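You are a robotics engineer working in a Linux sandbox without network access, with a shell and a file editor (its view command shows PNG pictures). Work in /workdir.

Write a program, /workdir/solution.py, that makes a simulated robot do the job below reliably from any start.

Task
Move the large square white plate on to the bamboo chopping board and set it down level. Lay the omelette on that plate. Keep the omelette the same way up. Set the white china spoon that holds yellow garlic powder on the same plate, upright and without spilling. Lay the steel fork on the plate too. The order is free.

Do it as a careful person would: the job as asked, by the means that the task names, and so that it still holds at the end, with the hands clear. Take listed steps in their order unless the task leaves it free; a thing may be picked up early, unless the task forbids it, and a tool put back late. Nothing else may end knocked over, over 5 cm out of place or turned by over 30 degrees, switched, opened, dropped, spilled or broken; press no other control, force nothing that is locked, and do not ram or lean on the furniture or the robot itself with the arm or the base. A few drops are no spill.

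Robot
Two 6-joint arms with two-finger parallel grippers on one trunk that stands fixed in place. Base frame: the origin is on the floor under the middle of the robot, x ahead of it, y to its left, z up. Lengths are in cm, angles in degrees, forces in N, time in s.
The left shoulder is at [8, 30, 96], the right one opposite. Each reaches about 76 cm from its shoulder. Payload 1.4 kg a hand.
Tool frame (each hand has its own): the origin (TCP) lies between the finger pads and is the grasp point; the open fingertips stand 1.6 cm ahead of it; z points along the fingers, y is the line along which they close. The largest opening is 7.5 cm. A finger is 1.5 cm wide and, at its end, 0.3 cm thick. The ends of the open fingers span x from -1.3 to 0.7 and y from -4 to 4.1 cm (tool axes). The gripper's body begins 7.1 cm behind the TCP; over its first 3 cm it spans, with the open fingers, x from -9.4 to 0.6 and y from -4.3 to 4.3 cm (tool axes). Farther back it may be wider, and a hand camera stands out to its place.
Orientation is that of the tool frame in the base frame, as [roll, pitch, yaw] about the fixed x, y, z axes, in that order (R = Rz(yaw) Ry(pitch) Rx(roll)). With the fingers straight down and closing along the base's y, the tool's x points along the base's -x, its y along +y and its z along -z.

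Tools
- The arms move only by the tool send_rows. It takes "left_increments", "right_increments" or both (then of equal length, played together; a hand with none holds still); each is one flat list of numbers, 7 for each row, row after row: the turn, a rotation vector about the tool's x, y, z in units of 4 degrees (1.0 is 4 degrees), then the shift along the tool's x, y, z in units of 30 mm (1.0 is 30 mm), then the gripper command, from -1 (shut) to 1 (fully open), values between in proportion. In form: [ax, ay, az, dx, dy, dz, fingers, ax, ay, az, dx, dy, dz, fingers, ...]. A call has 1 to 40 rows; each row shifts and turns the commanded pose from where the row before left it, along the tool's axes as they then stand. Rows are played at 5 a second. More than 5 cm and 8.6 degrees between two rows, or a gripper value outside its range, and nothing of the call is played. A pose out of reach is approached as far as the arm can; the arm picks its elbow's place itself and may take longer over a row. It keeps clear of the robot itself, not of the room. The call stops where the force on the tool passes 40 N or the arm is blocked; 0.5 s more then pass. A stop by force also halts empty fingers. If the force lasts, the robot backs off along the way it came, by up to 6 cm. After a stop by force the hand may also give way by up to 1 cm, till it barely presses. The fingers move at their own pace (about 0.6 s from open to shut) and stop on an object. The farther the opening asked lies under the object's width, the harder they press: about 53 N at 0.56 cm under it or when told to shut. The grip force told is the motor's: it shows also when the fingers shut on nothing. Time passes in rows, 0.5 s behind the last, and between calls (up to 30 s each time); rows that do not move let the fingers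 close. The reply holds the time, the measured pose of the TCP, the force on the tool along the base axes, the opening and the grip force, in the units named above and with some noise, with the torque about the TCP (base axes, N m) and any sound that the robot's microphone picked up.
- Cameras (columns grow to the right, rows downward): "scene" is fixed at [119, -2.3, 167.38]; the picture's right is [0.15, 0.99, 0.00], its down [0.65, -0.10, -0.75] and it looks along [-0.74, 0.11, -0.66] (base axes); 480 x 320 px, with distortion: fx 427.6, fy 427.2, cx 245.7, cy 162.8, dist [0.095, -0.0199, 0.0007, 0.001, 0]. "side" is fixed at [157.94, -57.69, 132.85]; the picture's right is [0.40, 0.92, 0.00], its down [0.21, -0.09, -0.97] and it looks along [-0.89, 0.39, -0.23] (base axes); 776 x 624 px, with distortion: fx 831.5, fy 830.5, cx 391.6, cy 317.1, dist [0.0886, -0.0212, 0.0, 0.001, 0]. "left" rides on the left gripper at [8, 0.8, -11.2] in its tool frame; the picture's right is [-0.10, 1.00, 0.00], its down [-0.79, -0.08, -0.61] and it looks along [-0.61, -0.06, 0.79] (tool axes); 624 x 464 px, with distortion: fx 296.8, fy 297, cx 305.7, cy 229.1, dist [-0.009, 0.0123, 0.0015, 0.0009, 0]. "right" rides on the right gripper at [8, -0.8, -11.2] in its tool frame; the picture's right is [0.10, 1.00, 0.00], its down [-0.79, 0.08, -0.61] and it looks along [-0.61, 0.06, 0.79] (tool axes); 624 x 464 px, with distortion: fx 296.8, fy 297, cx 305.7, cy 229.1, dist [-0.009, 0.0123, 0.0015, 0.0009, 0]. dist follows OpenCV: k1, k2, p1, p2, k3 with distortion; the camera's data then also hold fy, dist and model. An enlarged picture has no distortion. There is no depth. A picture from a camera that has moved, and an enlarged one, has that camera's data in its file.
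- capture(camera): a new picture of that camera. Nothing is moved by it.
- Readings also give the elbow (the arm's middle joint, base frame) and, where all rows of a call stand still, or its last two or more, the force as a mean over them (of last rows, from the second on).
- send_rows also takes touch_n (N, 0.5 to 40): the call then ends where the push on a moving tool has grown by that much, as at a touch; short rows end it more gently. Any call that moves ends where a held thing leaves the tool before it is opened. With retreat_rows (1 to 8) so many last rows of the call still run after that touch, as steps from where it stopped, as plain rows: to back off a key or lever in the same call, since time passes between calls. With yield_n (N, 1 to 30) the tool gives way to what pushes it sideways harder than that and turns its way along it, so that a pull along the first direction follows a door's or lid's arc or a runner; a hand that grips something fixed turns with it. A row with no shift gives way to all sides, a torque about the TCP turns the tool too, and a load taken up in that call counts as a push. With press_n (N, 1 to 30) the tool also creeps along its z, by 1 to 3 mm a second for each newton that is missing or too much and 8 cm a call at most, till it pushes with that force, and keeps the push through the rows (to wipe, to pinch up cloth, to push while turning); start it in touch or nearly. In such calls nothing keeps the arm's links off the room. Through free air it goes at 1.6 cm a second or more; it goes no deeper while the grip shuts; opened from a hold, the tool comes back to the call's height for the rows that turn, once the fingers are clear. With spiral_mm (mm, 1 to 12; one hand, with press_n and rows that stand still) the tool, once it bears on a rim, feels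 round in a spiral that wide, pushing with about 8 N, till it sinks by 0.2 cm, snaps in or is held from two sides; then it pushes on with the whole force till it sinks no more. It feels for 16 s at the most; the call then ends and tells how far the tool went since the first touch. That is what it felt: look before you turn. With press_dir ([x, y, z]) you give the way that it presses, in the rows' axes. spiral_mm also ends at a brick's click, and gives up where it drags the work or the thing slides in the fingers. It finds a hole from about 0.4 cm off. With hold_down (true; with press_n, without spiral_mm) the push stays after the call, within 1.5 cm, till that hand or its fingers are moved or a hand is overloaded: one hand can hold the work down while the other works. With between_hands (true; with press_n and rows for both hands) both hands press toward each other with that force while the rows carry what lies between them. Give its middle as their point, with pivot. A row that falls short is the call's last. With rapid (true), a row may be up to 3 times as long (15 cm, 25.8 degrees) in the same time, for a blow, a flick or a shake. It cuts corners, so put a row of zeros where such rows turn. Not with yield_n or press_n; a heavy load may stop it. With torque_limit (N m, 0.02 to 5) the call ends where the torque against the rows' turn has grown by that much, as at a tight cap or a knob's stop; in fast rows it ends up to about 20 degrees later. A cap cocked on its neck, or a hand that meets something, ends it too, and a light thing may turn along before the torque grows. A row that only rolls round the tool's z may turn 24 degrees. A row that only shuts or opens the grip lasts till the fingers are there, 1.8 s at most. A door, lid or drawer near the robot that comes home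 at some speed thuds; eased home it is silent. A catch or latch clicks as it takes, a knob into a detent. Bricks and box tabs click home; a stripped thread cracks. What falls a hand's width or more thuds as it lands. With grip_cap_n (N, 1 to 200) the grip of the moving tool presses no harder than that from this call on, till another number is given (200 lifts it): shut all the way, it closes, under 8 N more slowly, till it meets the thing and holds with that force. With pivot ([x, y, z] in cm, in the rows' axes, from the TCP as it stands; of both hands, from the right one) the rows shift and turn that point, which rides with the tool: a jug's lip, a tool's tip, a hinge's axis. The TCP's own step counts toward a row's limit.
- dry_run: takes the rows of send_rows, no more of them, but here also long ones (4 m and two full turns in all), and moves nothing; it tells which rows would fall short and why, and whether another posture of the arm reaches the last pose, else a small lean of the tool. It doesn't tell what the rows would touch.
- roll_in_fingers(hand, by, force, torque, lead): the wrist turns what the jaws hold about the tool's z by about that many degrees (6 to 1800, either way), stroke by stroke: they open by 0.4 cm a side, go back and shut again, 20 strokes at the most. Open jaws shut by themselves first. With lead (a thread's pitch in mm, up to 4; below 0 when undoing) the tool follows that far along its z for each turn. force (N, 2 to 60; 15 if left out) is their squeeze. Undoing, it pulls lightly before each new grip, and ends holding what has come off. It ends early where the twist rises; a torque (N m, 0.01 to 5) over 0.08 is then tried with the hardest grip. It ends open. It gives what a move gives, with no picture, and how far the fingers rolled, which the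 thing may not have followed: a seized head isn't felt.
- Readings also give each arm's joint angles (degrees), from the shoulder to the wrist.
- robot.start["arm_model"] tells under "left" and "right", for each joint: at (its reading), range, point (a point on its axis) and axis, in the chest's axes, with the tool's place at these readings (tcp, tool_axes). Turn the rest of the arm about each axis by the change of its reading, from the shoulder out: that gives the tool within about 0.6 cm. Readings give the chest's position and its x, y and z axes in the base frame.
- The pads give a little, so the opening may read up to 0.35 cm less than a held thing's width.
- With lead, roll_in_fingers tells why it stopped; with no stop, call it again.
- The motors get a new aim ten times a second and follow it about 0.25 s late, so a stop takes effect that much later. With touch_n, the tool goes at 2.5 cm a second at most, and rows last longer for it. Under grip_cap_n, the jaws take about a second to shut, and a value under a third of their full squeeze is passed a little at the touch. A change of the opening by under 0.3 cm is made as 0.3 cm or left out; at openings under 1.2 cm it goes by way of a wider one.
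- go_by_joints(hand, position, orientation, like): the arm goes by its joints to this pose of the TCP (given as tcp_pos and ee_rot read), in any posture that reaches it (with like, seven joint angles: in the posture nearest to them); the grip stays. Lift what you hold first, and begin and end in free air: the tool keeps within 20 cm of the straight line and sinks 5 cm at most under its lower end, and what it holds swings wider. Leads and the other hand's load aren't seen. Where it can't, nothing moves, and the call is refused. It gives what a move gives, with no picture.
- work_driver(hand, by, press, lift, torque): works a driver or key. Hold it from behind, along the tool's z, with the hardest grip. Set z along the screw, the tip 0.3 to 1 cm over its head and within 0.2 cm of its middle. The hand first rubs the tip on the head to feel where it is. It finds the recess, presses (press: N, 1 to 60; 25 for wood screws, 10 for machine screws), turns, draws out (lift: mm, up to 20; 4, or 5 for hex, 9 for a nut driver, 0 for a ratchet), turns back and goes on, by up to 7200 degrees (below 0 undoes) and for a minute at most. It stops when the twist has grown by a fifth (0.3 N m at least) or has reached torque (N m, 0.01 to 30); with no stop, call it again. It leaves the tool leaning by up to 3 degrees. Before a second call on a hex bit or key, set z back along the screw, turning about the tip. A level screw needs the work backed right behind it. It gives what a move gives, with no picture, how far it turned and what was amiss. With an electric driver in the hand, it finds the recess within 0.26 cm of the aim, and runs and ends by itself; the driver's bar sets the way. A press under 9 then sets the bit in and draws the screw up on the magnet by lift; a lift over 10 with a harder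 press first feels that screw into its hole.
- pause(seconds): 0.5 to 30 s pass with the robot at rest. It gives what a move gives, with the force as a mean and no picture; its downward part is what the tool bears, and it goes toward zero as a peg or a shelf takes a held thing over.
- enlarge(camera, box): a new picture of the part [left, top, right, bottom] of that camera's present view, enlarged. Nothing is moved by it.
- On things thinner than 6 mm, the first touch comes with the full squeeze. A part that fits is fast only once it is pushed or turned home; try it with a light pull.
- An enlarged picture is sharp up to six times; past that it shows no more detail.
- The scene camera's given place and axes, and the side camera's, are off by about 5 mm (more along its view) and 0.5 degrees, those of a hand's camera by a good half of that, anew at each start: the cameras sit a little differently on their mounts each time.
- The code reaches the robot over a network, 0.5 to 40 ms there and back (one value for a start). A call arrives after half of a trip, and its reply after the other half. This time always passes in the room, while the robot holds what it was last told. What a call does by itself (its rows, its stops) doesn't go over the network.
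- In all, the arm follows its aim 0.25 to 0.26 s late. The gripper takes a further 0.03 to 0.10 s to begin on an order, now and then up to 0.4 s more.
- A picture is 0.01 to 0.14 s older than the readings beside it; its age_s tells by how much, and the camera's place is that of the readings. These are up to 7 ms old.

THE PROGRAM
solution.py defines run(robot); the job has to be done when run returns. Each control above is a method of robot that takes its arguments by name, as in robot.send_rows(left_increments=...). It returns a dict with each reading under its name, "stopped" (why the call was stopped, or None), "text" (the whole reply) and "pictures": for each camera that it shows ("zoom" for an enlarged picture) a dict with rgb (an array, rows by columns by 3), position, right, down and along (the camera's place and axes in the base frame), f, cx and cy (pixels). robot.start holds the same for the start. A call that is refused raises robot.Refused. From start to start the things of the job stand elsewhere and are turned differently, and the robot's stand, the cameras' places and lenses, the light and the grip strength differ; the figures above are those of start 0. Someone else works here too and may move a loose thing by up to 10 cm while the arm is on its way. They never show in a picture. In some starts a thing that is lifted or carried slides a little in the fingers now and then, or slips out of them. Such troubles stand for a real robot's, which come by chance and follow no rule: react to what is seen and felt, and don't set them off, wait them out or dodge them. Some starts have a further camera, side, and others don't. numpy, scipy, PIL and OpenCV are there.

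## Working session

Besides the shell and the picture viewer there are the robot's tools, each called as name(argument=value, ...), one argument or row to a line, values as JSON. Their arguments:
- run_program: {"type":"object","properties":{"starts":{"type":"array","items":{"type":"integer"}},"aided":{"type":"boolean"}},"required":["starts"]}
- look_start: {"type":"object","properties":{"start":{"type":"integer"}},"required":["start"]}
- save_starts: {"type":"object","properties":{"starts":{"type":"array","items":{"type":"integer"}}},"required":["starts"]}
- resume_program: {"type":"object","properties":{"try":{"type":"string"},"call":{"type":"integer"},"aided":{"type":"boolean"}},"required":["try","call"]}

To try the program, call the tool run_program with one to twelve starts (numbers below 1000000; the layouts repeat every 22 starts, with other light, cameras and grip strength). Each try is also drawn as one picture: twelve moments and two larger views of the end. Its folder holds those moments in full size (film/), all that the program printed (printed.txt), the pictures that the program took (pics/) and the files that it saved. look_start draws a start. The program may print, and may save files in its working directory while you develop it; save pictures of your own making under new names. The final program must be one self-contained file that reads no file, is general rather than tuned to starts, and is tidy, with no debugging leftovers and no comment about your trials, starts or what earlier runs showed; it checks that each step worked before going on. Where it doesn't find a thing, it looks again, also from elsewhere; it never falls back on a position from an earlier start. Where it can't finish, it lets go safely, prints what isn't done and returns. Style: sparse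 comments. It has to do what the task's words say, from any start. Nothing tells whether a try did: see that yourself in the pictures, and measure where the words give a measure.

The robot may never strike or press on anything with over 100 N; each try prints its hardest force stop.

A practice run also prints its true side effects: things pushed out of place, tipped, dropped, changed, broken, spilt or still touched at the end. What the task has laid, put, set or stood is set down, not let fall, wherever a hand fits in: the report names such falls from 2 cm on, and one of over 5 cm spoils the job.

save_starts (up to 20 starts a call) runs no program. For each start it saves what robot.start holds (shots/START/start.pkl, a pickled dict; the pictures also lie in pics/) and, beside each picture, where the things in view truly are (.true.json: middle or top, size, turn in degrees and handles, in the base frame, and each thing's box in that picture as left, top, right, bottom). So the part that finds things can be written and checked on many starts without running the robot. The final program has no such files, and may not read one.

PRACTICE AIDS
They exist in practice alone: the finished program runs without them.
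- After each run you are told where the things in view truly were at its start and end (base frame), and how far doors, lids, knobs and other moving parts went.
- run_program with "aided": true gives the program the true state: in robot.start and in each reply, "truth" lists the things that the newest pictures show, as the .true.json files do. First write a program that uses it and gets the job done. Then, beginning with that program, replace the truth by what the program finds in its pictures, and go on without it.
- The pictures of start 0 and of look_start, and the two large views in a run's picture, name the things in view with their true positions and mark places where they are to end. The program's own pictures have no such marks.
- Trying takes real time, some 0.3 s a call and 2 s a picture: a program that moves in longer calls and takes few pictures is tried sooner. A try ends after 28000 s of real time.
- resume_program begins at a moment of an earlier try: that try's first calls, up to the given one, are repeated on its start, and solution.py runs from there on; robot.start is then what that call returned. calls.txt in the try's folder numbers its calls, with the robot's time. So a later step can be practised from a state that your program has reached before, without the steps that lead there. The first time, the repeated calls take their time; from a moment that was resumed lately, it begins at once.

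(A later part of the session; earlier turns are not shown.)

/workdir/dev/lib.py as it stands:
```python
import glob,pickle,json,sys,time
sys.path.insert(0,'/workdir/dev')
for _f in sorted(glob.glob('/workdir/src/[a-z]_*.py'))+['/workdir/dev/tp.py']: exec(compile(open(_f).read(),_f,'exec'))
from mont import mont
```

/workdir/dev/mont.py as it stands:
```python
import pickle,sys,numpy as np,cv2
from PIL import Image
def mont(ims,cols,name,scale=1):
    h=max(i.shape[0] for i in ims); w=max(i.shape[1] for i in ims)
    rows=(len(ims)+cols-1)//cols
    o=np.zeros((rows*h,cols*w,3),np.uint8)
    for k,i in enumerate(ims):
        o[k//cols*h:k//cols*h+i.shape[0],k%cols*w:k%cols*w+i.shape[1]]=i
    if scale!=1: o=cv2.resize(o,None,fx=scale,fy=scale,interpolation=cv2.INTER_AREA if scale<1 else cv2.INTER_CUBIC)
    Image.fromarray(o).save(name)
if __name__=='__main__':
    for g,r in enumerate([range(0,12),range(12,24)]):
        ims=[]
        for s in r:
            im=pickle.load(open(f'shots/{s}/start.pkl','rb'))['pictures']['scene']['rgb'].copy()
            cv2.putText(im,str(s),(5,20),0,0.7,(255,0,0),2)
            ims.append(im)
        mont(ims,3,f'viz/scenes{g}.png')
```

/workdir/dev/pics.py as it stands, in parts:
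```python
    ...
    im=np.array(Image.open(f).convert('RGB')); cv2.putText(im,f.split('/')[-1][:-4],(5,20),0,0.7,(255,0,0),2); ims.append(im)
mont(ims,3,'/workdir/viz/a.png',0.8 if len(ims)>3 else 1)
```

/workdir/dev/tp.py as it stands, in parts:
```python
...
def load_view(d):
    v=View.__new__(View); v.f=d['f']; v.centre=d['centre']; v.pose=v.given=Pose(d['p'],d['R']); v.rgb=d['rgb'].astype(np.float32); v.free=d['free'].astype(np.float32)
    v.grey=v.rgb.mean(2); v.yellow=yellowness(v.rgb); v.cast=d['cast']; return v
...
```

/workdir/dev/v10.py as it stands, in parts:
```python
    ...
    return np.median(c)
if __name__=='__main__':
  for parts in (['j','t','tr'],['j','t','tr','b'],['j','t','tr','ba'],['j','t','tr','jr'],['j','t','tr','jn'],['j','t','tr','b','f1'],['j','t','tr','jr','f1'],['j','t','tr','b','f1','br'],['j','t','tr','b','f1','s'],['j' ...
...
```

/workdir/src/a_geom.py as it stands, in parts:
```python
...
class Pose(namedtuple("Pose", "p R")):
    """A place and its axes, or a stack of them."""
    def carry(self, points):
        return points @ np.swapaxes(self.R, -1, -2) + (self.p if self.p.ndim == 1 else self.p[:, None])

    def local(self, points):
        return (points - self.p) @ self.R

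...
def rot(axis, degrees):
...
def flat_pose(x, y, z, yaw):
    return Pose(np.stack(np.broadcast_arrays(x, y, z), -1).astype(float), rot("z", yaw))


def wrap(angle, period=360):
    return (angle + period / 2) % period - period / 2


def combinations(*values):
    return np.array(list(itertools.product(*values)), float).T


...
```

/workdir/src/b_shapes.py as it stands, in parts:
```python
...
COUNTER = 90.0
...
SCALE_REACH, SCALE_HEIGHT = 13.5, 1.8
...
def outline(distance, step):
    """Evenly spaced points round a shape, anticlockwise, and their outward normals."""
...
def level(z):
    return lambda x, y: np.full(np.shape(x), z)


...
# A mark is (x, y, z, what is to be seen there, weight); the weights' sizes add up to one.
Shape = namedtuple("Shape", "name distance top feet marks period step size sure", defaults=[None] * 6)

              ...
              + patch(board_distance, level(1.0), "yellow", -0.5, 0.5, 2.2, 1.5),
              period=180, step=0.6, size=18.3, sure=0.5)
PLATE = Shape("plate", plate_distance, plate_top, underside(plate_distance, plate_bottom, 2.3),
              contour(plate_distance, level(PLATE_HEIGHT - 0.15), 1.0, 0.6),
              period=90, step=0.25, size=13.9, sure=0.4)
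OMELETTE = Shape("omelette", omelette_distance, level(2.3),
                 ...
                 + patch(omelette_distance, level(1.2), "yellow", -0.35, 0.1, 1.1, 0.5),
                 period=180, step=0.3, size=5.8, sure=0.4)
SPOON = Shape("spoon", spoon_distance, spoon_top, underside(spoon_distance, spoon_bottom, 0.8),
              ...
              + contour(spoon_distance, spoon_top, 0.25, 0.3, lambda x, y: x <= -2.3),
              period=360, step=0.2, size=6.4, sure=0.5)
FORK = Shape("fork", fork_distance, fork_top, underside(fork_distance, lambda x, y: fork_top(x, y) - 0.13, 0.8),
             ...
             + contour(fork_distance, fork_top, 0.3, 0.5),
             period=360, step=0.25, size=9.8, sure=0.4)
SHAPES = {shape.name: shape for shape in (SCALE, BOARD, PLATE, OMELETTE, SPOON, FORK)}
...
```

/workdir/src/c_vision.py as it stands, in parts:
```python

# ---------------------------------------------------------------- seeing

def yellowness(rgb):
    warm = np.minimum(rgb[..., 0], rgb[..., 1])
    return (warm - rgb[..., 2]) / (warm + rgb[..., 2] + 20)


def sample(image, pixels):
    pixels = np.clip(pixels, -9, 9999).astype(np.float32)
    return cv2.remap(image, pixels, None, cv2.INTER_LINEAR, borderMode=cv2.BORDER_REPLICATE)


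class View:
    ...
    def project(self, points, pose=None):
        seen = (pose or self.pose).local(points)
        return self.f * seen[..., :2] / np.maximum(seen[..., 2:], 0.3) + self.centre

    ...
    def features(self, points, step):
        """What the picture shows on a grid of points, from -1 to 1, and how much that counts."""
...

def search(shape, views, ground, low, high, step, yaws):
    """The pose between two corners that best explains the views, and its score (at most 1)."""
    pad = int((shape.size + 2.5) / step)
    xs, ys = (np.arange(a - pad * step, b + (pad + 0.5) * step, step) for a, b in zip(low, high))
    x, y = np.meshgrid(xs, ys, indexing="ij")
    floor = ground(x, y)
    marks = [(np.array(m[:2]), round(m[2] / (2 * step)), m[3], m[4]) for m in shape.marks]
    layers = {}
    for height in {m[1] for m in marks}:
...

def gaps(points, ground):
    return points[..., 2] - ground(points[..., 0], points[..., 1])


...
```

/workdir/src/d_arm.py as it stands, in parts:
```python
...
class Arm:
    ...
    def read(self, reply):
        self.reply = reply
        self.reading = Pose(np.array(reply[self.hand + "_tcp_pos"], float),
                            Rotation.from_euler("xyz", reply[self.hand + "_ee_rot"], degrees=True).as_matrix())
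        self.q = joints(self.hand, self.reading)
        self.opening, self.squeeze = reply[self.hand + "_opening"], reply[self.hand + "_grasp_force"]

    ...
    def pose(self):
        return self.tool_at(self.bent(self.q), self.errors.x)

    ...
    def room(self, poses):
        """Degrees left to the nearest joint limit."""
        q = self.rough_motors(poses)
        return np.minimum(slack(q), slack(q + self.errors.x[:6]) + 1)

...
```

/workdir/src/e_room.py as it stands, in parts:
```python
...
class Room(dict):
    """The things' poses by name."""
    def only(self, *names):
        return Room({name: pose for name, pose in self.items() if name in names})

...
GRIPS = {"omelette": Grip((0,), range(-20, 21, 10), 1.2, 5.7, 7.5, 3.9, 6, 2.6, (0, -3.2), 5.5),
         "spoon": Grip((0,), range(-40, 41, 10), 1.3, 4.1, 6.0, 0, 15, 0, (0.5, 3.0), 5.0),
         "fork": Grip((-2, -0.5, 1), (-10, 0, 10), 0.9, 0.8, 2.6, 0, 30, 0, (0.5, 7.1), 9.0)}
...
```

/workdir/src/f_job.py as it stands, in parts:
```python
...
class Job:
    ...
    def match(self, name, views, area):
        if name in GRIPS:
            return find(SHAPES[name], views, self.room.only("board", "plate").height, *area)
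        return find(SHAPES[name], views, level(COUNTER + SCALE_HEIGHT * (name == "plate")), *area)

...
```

View /workdir/runs/012_start0/film.png

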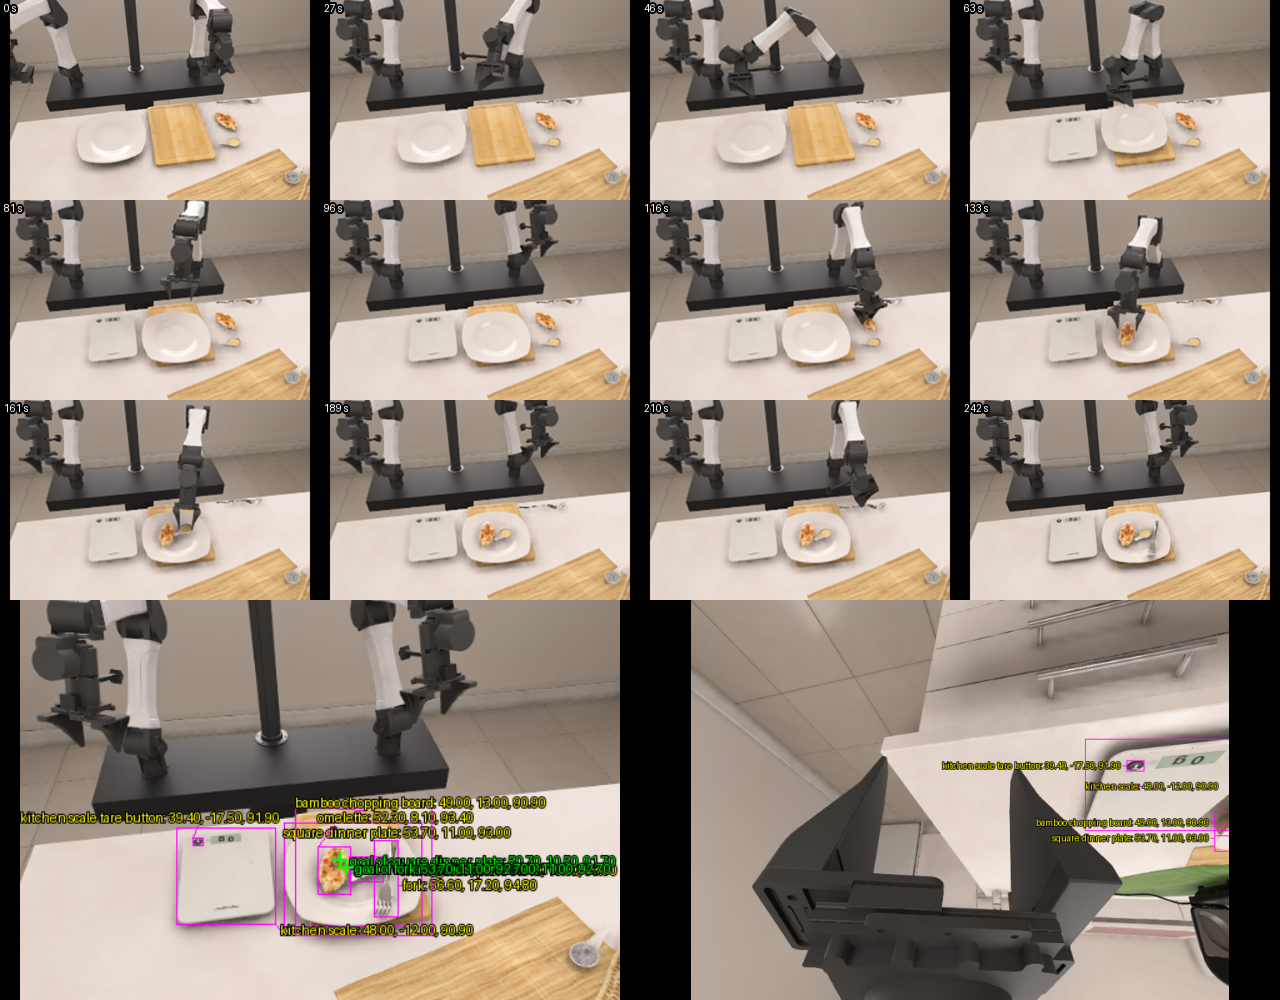

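```bash
cd /workdir && cat > dev/show.py <<'EOF'
from lib import *
def load(run):
    d=pickle.load(open(glob.glob(f'/workdir/runs/{run}/views.pkl')[0],'rb')); return d
def draw(im,v,shape,pose,col):
    pts=outline(shape.distance,0.5)[0]; P=pose.carry(np.c_[pts,shape.top(*pts.T)])
    for p in v.project(P): cv2.circle(im,(int(round(p[0])),int(round(p[1]))),0,col,1)
if __name__=='__main__':
    ims=[]
    for a in sys.argv[1:]:
        run,n,name=a.split(':'); d=load(run)
        for f in d['finds']:
            if f['n']==int(n) and f['name']==name:
                for i in f['ids']:
                    v=load_view(d['views'][i]); im=d['views'][i]['rgb'].copy(); im[v.free<0.5]=(im[v.free<0.5]*[1,.8,.8]).astype(np.uint8)
                    draw(im,v,SHAPES[name],Pose(*f['pose']),(255,0,0))
                    if f['truth']: draw(im,v,SHAPES[name],Pose(*f['truth']),(0,200,0))
                    cv2.putText(im,a,(5,20),0,0.6,(0,0,255),2); ims.append(im)
    mont(ims,2 if len(ims)<=4 else 3,'/workdir/viz/a.png',1 if len(ims)<=4 else 0.8)
EOF
cd dev && python3 show.py 012_start3:125:fork 012_start3:129:fork 012_start0:151:fork 012_start0:143:fork
```

```text
(no output)
```

View /workdir/viz/a.png

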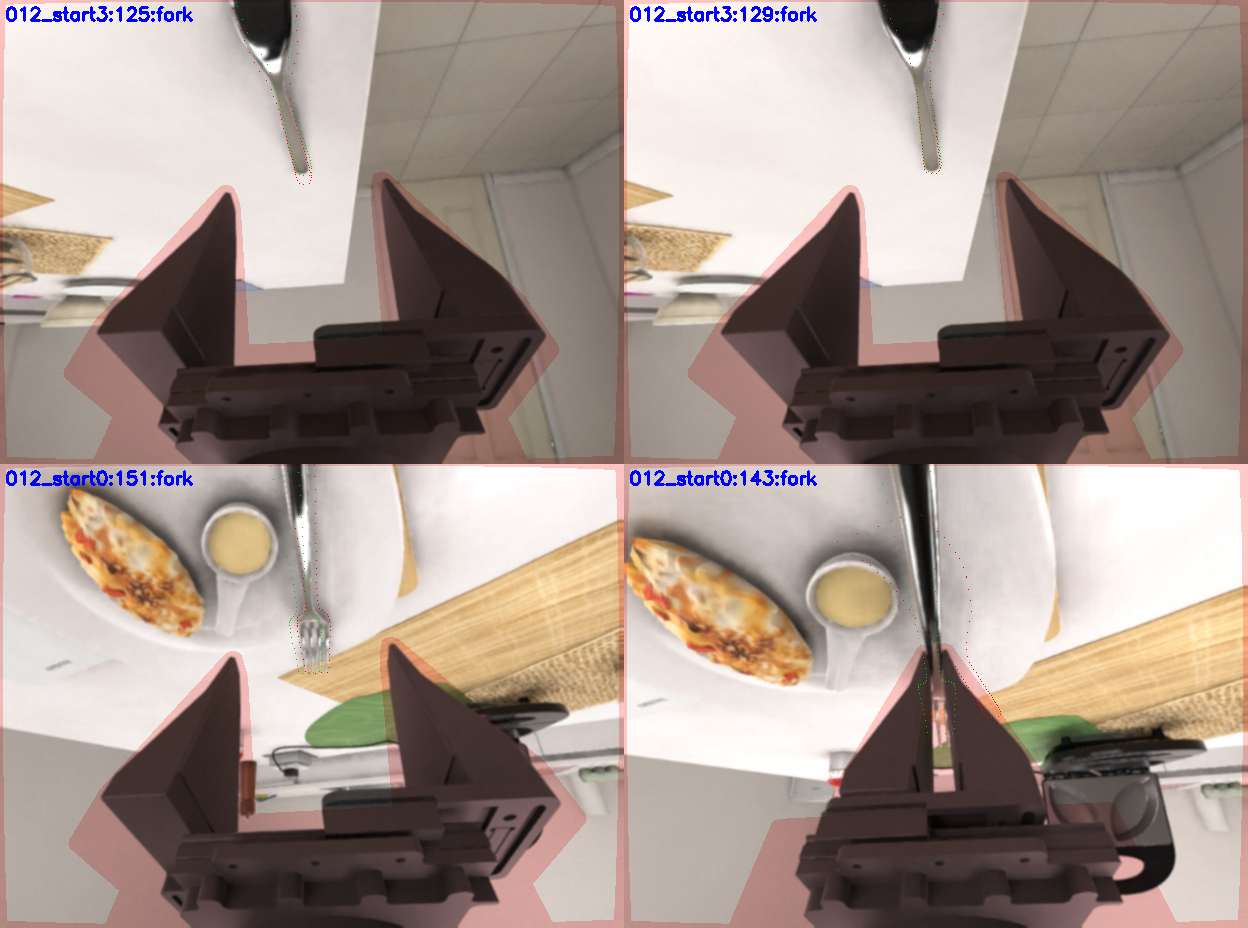

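```bash
cd /workdir && python3 - <<'EOF'
import json,glob
f=sorted(glob.glob('shots/0/pics/*scene*.true.json'))[0]
t=json.load(open(f))
for x in (t if isinstance(t,list) else t.get('things',t)):
    print(json.dumps(x)[:420])
EOF
cd dev && python3 show.py 012_start3:71:fork 012_start0:157:fork
```

```text
{"name": "square dinner plate", "centre": [50.0, -12.0, 93.1], "size": [24.8, 24.8, 2.6], "yaw": -90.0, "tilt": 0, "foot_top_z": [91.8, 94.4], "box": [107, 178, 218, 261]}
{"name": "chopping board", "top": [50.7, 10.5, 91.7], "size": [14.0, 12.0], "yaw": 0.0}
{"name": "omelette", "centre": [46.5, 33.0, 91.0], "corners": [[51.4, 35.0, 91.4], [46.5, 36.1, 90.9], [41.6, 30.9, 90.4], [46.7, 29.9, 91.0]], "top_z": 92.3, "box": [329, 179, 363, 208]}
{"name": "china garlic spoon", "centre": [57.9, 30.4, 91.4], "size": [9.0, 4.1, 2.9], "yaw": 100.0, "tilt": 0, "foot_top_z": [90.0, 92.9], "box": [334, 220, 369, 235]}
{"name": "fork", "centre": [35.4, 42.6, 91.1], "size": [19.5, 2.5, 2.2], "yaw": 83.0, "tilt": 0, "foot_top_z": [90.0, 92.2], "handles": [[35.1, 39.9, 90.7]], "box": [330, 155, 405, 166]}
{"name": "bamboo chopping board", "centre": [49.0, 13.0, 90.9], "size": [29.8, 21.2, 1.8], "yaw": 0.0, "tilt": 0, "foot_top_z": [90.0, 91.7], "box": [220, 164, 329, 268]}
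{"name": "kitchen scale tare button", "centre": [39.4, -17.5, 91.9], "handles": [[39.4, -17.5, 92.1]], "moves": "slides", "axis": [0.0, 0.0, -1.0], "now": -0.0, "shut_open": [0.0, 0.2]}
{"name": "kitchen scale", "centre": [48.0, -12.0, 90.9], "size": [17.0, 22.0, 1.8], "yaw": -90.0, "tilt": 0, "foot_top_z": [90.0, 91.8]}
```

View /workdir/viz/a.png

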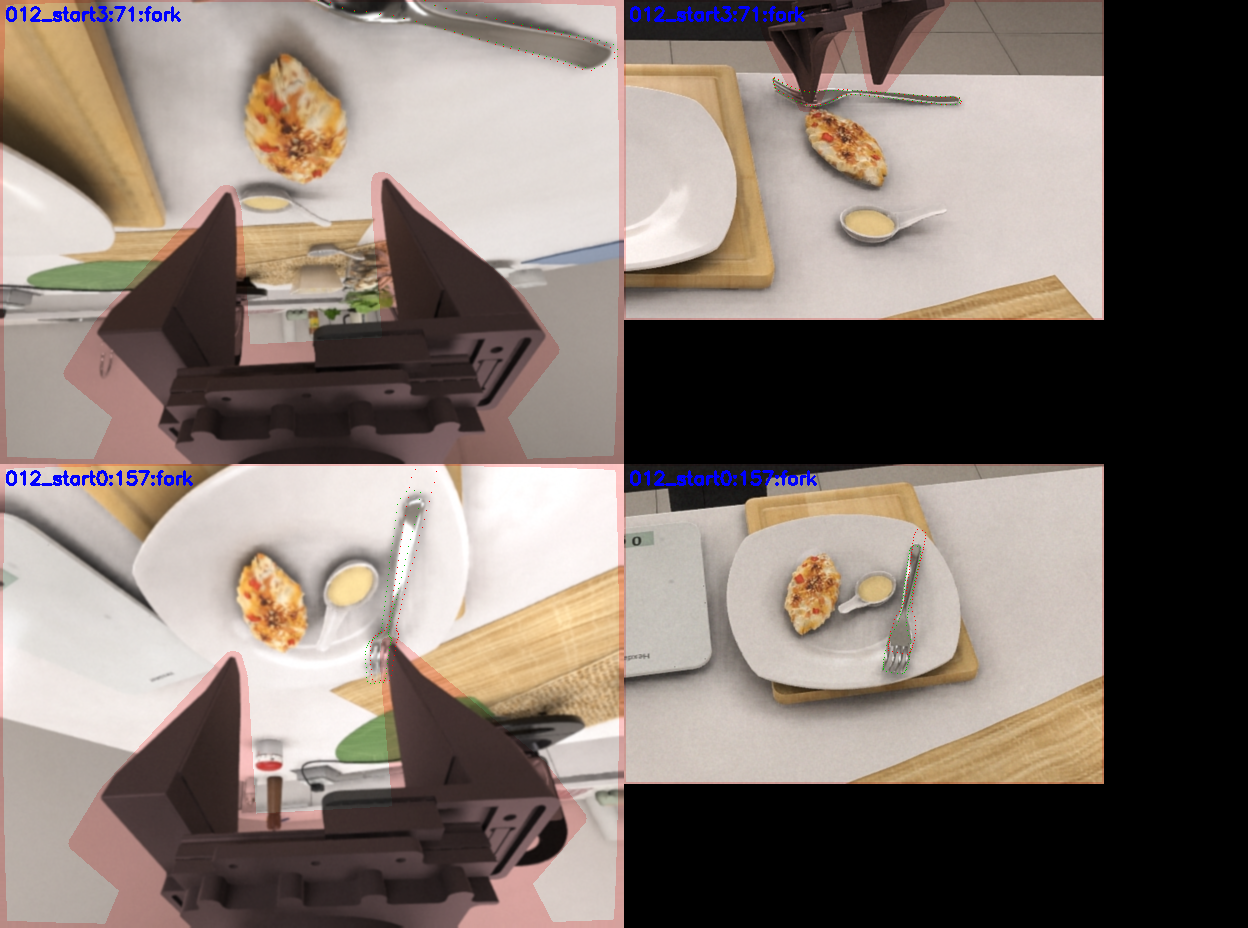

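```bash
cd /workdir && ls -la runs/012_start0/views.pkl && df -h . | tail -1 && python3 - <<'EOF'
s=open('src/c_vision.py').read()
a=s.index('def search(shape'); b=s.index('def gaps(')
new='''def search(shape, views, ground, low, high, step, yaws, count=1):
    """The poses between two corners that best explain the views, and their scores (at most 1)."""
    pad = int((shape.size + 2.5) / step)
    xs, ys = (np.arange(a - pad * step, b + (pad + 0.5) * step, step) for a, b in zip(low, high))
    x, y = np.meshgrid(xs, ys, indexing="ij")
    floor = ground(x, y)
    marks = [(np.array(m[:2]), round(m[2] / shape.step / 1.5), m[3], m[4]) for m in shape.marks]
    layers = {}
    for height in {m[1] for m in marks}:
        z = np.mean([m[2] for m, k in zip(shape.marks, marks) if k[1] == height])
        seen = [view.features(np.stack([x, y, floor + z], -1), step) for view in views]
        total = np.maximum(sum(trust for _, trust in seen), 0.3)
        layers[height] = {key: sum(f[key] * trust for f, trust in seen) / total for key in seen[0][0]}
        edge = layers[height]["edge"]
        layers[height]["edge"] = edge.real.astype(np.float32), edge.imag.astype(np.float32)
    x, y, floor = (a[pad:-pad, pad:-pad] for a in (x, y, floor))
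    scores = np.zeros((len(yaws), *x.shape), np.float32)
    for yaw, score in zip(yaws, scores):
        spin = rot("z", yaw)[:2, :2] / step
        for place, height, feature, weight in marks:
            i, j = pad + np.rint(spin @ place).astype(int)
            window = slice(i, i + x.shape[0]), slice(j, j + x.shape[1])
            if isinstance(feature, str):
                score += np.float32(weight) * layers[height][feature][window]
            else:
                double = np.radians(2 * (feature + yaw))
                for part, share in zip(layers[height]["edge"], (np.cos(double), np.sin(double))):
                    score += np.float32(weight * share) * part[window]
    for _ in range(count):
        k, i, j = np.unravel_index(scores.argmax(), scores.shape)
        yield flat_pose(x[i, j], y[i, j], floor[i, j], yaws[k]), float(scores[k, i, j])
        alike = np.abs(wrap(yaws - yaws[k], shape.period)) < 40
        scores[alike[:, None, None] & (np.hypot(x - x[i, j], y - y[i, j]) < shape.size / 2)] = -1


def resting_plane(shape, pose, ground):
    """The plane on which the shape's underside comes to lie."""
    pitch, roll = combinations(range(-10, 11, 2), range(-12, 13, 4))
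    poses = Pose(np.tile(pose.p, (len(pitch), 1)), rot("z", pose.yaw) @ rot("y", pitch) @ rot("x", roll))
    sink = gaps(poses.carry(shape.feet), ground).min(1)
    best = (sink - 0.005 * np.hypot(pitch, roll)).argmax()
    (a, b, c), (x0, y0, z0) = poses.R[best, :, 2], pose.p
    return lambda x, y: z0 - sink[best] - (a * (x - x0) + b * (y - y0)) / c


def refine(shape, views, ground, pose):
    """The best pose close by, and the evidence for it: above nought if what is in view matches."""
    pose, score = next(search(shape, views, resting_plane(shape, pose, ground), pose.p[:2] - 4 * shape.step,
                              pose.p[:2] + 4 * shape.step, shape.step / 2.5,
                              pose.yaw + np.linspace(-2, 2, 17) * shape.stride))
    marks = pose.carry(np.array([mark[:3] for mark in shape.marks]))
    seen = np.max([sample(view.free, view.project(marks)[None])[0] for view in views], 0)
    return pose, score - shape.sure * (seen @ np.abs([mark[4] for mark in shape.marks]))


def find(shape, views, ground, low, high, expected=None):
    """The likeliest pose and the evidence for it; the expected one has the benefit of the doubt."""
    rough = search(shape, views, ground, low, high, shape.step, np.arange(0, shape.period, shape.stride), 4)
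    found = [refine(shape, views, ground, pose) for pose, _ in rough]
    if expected is not None:
        pose, evidence = refine(shape, views, ground, expected)
        found.append((pose, evidence + DOUBT))
    return max(found, key=lambda match: match[1])


'''
s=s[:a]+new+s[b:]
s=s.replace('''# ---------------------------------------------------------------- seeing

''','''# ---------------------------------------------------------------- seeing

DOUBT = 0.12


''')
open('src/c_vision.py','w').write(s)
s=open('src/b_shapes.py').read()
s=s.replace('"name distance top feet marks period step size sure", defaults=[None] * 6','"name distance top feet marks period step stride size sure", defaults=[None] * 7')
s=s.replace('step=0.6, size=18.3','step=0.6, stride=3, size=18.3').replace('step=0.25, size=13.9','step=0.25, stride=3, size=13.9').replace('step=0.3, size=5.8','step=0.3, stride=4, size=5.8').replace('step=0.2, size=6.4','step=0.2, stride=4, size=6.4').replace('step=0.25, size=9.8','step=0.25, stride=2.5, size=9.8')
open('src/b_shapes.py','w').write(s)
EOF
cat > dev/ev.py <<'EOF'
# offline: re-run logged finds with the present finder
from lib import *
import multiprocessing as mp
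cv2.setNumThreads(1)
def job(a):
    run,names=a; d=pickle.load(open(run+'/views.pkl','rb')); out=[]
    for f in d['finds']:
        if f['name'] not in names or not f['truth'] or f['high'][0]-f['low'][0]<6.01 and f['name'] in GRIPS and f['truth'][0][2]>90.3 and len(f['ids'])==1 and 0: continue
        sh=SHAPES[f['name']]; room=Room({k:Pose(*v) for k,v in f['room'].items()}); views=[load_view(d['views'][i]) for i in f['ids']]
        g=room.only('board','plate').height if f['name'] in GRIPS else level(COUNTER+SCALE_HEIGHT*(f['name']=='plate'))
        t=Pose(*f['truth']); t0=time.time()
        c=[refine(sh,views,g,p) for p,_ in search(sh,views,g,f['low'],f['high'],sh.step,np.arange(0,sh.period,sh.stride),4)]
        def off(p): return t.local(p.p), wrap(p.yaw-t.yaw,sh.period)
        good=[x for x in c if np.hypot(*off(x[0])[0][:2])<2.5 and abs(off(x[0])[1])<25]; bad=[x for x in c if not any(x is y for y in good)]
        s=f"{run[-10:]} #{f['n']} {f['name']} {len(views)}v z{t.p[2]:.1f} {time.time()-t0:.0f}s"
        if good: p,e=max(good,key=lambda x:x[1]); s+=f" | good {e:.2f} {off(p)[0]} {off(p)[1]:.0f}"
        else: s+=" | NONE"
        if bad: p,e=max(bad,key=lambda x:x[1]); s+=f" | bad {e:.2f} {off(p)[0].round(0)} {off(p)[1]:.0f}"
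        out.append(s)
    return out
if __name__=='__main__':
    runs=sorted(sum([glob.glob('/workdir/runs/'+r) for r in sys.argv[2:]],[]))
    with mp.Pool(2) as p:
        for o in p.imap(job,[(r,sys.argv[1].split(',')) for r in runs]): print('\n'.join(o),flush=True)
EOF
cd dev && time python3 ev.py fork 012_start0 012_start1 | cut -c1-140 | head -40
```

```text
-rw-r--r-- 1 agent agent 34046397 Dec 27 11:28 runs/012_start0/views.pkl
/dev/vda        252G  2.7G   79G   4% /
012_start0 #63 fork 3v z90.0 8s | good 0.18 [-1.63  0.54  0.03] 4 | bad 0.24 [-1.  1.  0.] -171
012_start0 #67 fork 2v z90.0 4s | good 0.03 [-1.97 -1.26  0.03] 14 | bad 0.10 [3. 1. 0.] -167
012_start0 #71 fork 2v z90.0 3s | NONE | bad 0.07 [3. 0. 0.] -164
012_start0 #112 fork 1v z90.0 3s | NONE | bad 0.06 [12.  6.  0.] -91
012_start0 #121 fork 3v z90.0 8s | good 0.19 [-0.69 -0.59  0.03] -1 | bad 0.14 [-0. -1.  0.] 176
012_start0 #124 fork 1v z90.0 2s | good 0.26 [-1.37 -0.02  0.03] 1 | bad 0.15 [1. 0. 0.] -176
012_start0 #128 fork 1v z90.0 3s | good 0.25 [-1.77 -0.02  0.03] 1 | bad 0.09 [ 4. -0.  0.] 179
012_start0 #132 fork 1v z90.0 3s | good 0.25 [-1.35 -0.12  0.03] 1 | bad 0.15 [3. 0. 0.] 0
012_start0 #136 fork 1v z90.0 2s | good 0.18 [-1.4  -0.12  0.03] 1 | bad 0.19 [-6. -0.  0.] -176
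012_start0 #140 fork 1v z90.0 2s | NONE | bad 0.05 [0. 3. 0.] 5
012_start0 #143 fork 1v z94.6 2s | good 0.08 [ 1.79 -0.09 -0.67] -0 | bad 0.14 [-3.  0. -1.] 1
012_start0 #151 fork 1v z93.5 2s | good 0.16 [-1.6   0.71  0.47] 0 | bad 0.06 [-3.  0.  0.] 177
012_start0 #157 fork 2v z93.5 3s | good 0.10 [-0.72  0.08  0.36] 0 | bad 0.06 [-0.  0.  0.] -177
012_start1 #62 fork 3v z90.0 8s | good 0.16 [-0.01  0.45  0.03] -1 | bad -0.21 [14.  4.  3.] 79
012_start1 #91 fork 3v z90.0 6s | good 0.17 [-0.72  0.5   0.03] -2 | bad -0.18 [17. 13.  0.] 78
012_start1 #122 fork 3v z90.0 6s | good 0.19 [-0.03  0.15  0.03] 0 | bad -0.14 [17. 14.  0.] 76
012_start1 #125 fork 1v z90.0 3s | good 0.21 [-1.91  0.46  0.03] -1 | bad 0.11 [1. 0. 0.] -177
012_start1 #129 fork 1v z90.0 2s | good 0.22 [-2.04  0.33  0.03] -0 | bad 0.13 [-0.  1.  0.] -175
012_start1 #133 fork 1v z90.0 2s | good 0.20 [-1.81  0.43  0.03] -3 | bad 0.14 [-6.  1.  0.] 178
012_start1 #138 fork 1v z90.0 2s | good 0.09 [-0.63  1.32  0.03] 8 | bad 0.10 [-3. -2.  0.] 166
012_start1 #141 fork 1v z95.7 1s | good 0.11 [-0.21  0.45 -1.61] 6 | bad 0.13 [-5. -0. -2.] 176
012_start1 #149 fork 1v z93.6 2s | good 0.19 [-1.62  0.44  0.36] -1 | bad 0.04 [-4.  0.  0.] 177
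012_start1 #152 fork 1v z93.6 2s | good 0.20 [-2.18  0.48  0.42] -1 | bad 0.14 [ 9. -0. -0.] 173
012_start1 #162 fork 3v z93.6 7s | NONE | bad -0.14 [-5.  6. -0.] -139
012_start1 #171 fork 3v z93.6 7s | NONE | bad -0.15 [-13.  -1.  -0.] 44
012_start1 #180 fork 3v z93.6 7s | NONE | bad -0.16 [-6.  6. -3.] 40
012_start1 #189 fork 3v z93.6 6s | NONE | bad -0.14 [-6.  5. -0.] -141
012_start1 #198 fork 3v z93.6 6s | NONE | bad -0.13 [-5.  6. -0.] -142
012_start1 #207 fork 3v z93.6 6s | NONE | bad -0.14 [-6.  6. -3.] 41
012_start1 #216 fork 3v z93.6 5s | NONE | bad -0.17 [-5.  6. -0.] -137
012_start1 #225 fork 3v z93.6 5s | NONE | bad -0.16 [-13.  -1.  -0.] 44
012_start1 #234 fork 3v z93.6 7s | NONE | bad -0.15 [-10.   1.   0.] 46
012_start1 #243 fork 3v z93.6 5s | NONE | bad -0.15 [-5.  6. -0.] -139
012_start1 #252 fork 3v z93.6 5s | NONE | bad -0.13 [-5.  6. -0.] -142
012_start1 #261 fork 3v z93.6 6s | NONE | bad -0.16 [-10.   1.   0.] 48
012_start1 #270 fork 3v z93.6 8s | NONE | bad -0.13 [-5.  6. -0.] -139
012_start1 #279 fork 3v z93.6 8s | NONE | bad -0.14 [-5.  6. -0.] -142
012_start1 #288 fork 3v z93.6 7s | NONE | bad -0.14 [-6.  6. -3.] 41
012_start1 #297 fork 3v z93.6 7s | NONE | bad -0.17 [-5.  6. -0.] -137
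012_start1 #306 fork 3v z93.6 6s | NONE | bad -0.14 [-5.  6. -0.] -141
real	2m30.893s
user	3m11.728s
sys	0m1.204s
```

```bash
cd /workdir && cat > dev/rect.py <<'EOF'
from lib import *
def rect(v,shape,t,step=0.05,z=None):
    x,y=np.meshgrid(np.arange(-13,13,step),np.arange(-3.5,3.5,step))
    P=t.carry(np.stack([x,y,shape.top(x,y)],-1).reshape(-1,3)).reshape(*x.shape,3)
    px=v.project(P); im=sample(v.rgb,px); fr=sample(v.free,px)
    im[fr<0.5]*=[1,.6,.6]
    return im.astype(np.uint8)
if __name__=='__main__':
    ims=[]; name=sys.argv[1]
    for a in sys.argv[2:]:
        run,ns=a.split(':'); d=pickle.load(open(f'/workdir/runs/{run}/views.pkl','rb'))
        for f in d['finds']:
            if str(f['n']) in ns.split(',') and f['name']==name:
                for i in f['ids']:
                    im=rect(load_view(d['views'][i]),SHAPES[name],Pose(*f['truth']))
                    if im[...,1].mean()<0.7*im[...,0].mean(): continue
                    for x,y in outline(SHAPES[name].distance,0.6)[0]: cv2.circle(im,(int((x+13)/0.05),int((y+3.5)/0.05)),1,(0,160,0),-1)
                    cv2.putText(im,f"{run[-6:]} {f['n']} {i}",(5,14),0,0.5,(0,0,255),1); ims.append(im)
    mont(ims,3,'/workdir/viz/a.png')
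EOF
cd dev && python3 rect.py fork 012_start0:63,67,121,124,151,157 012_start1:62,125 012_start3:67,71,125 012_start7:62,110
```

```text
(no output)
```

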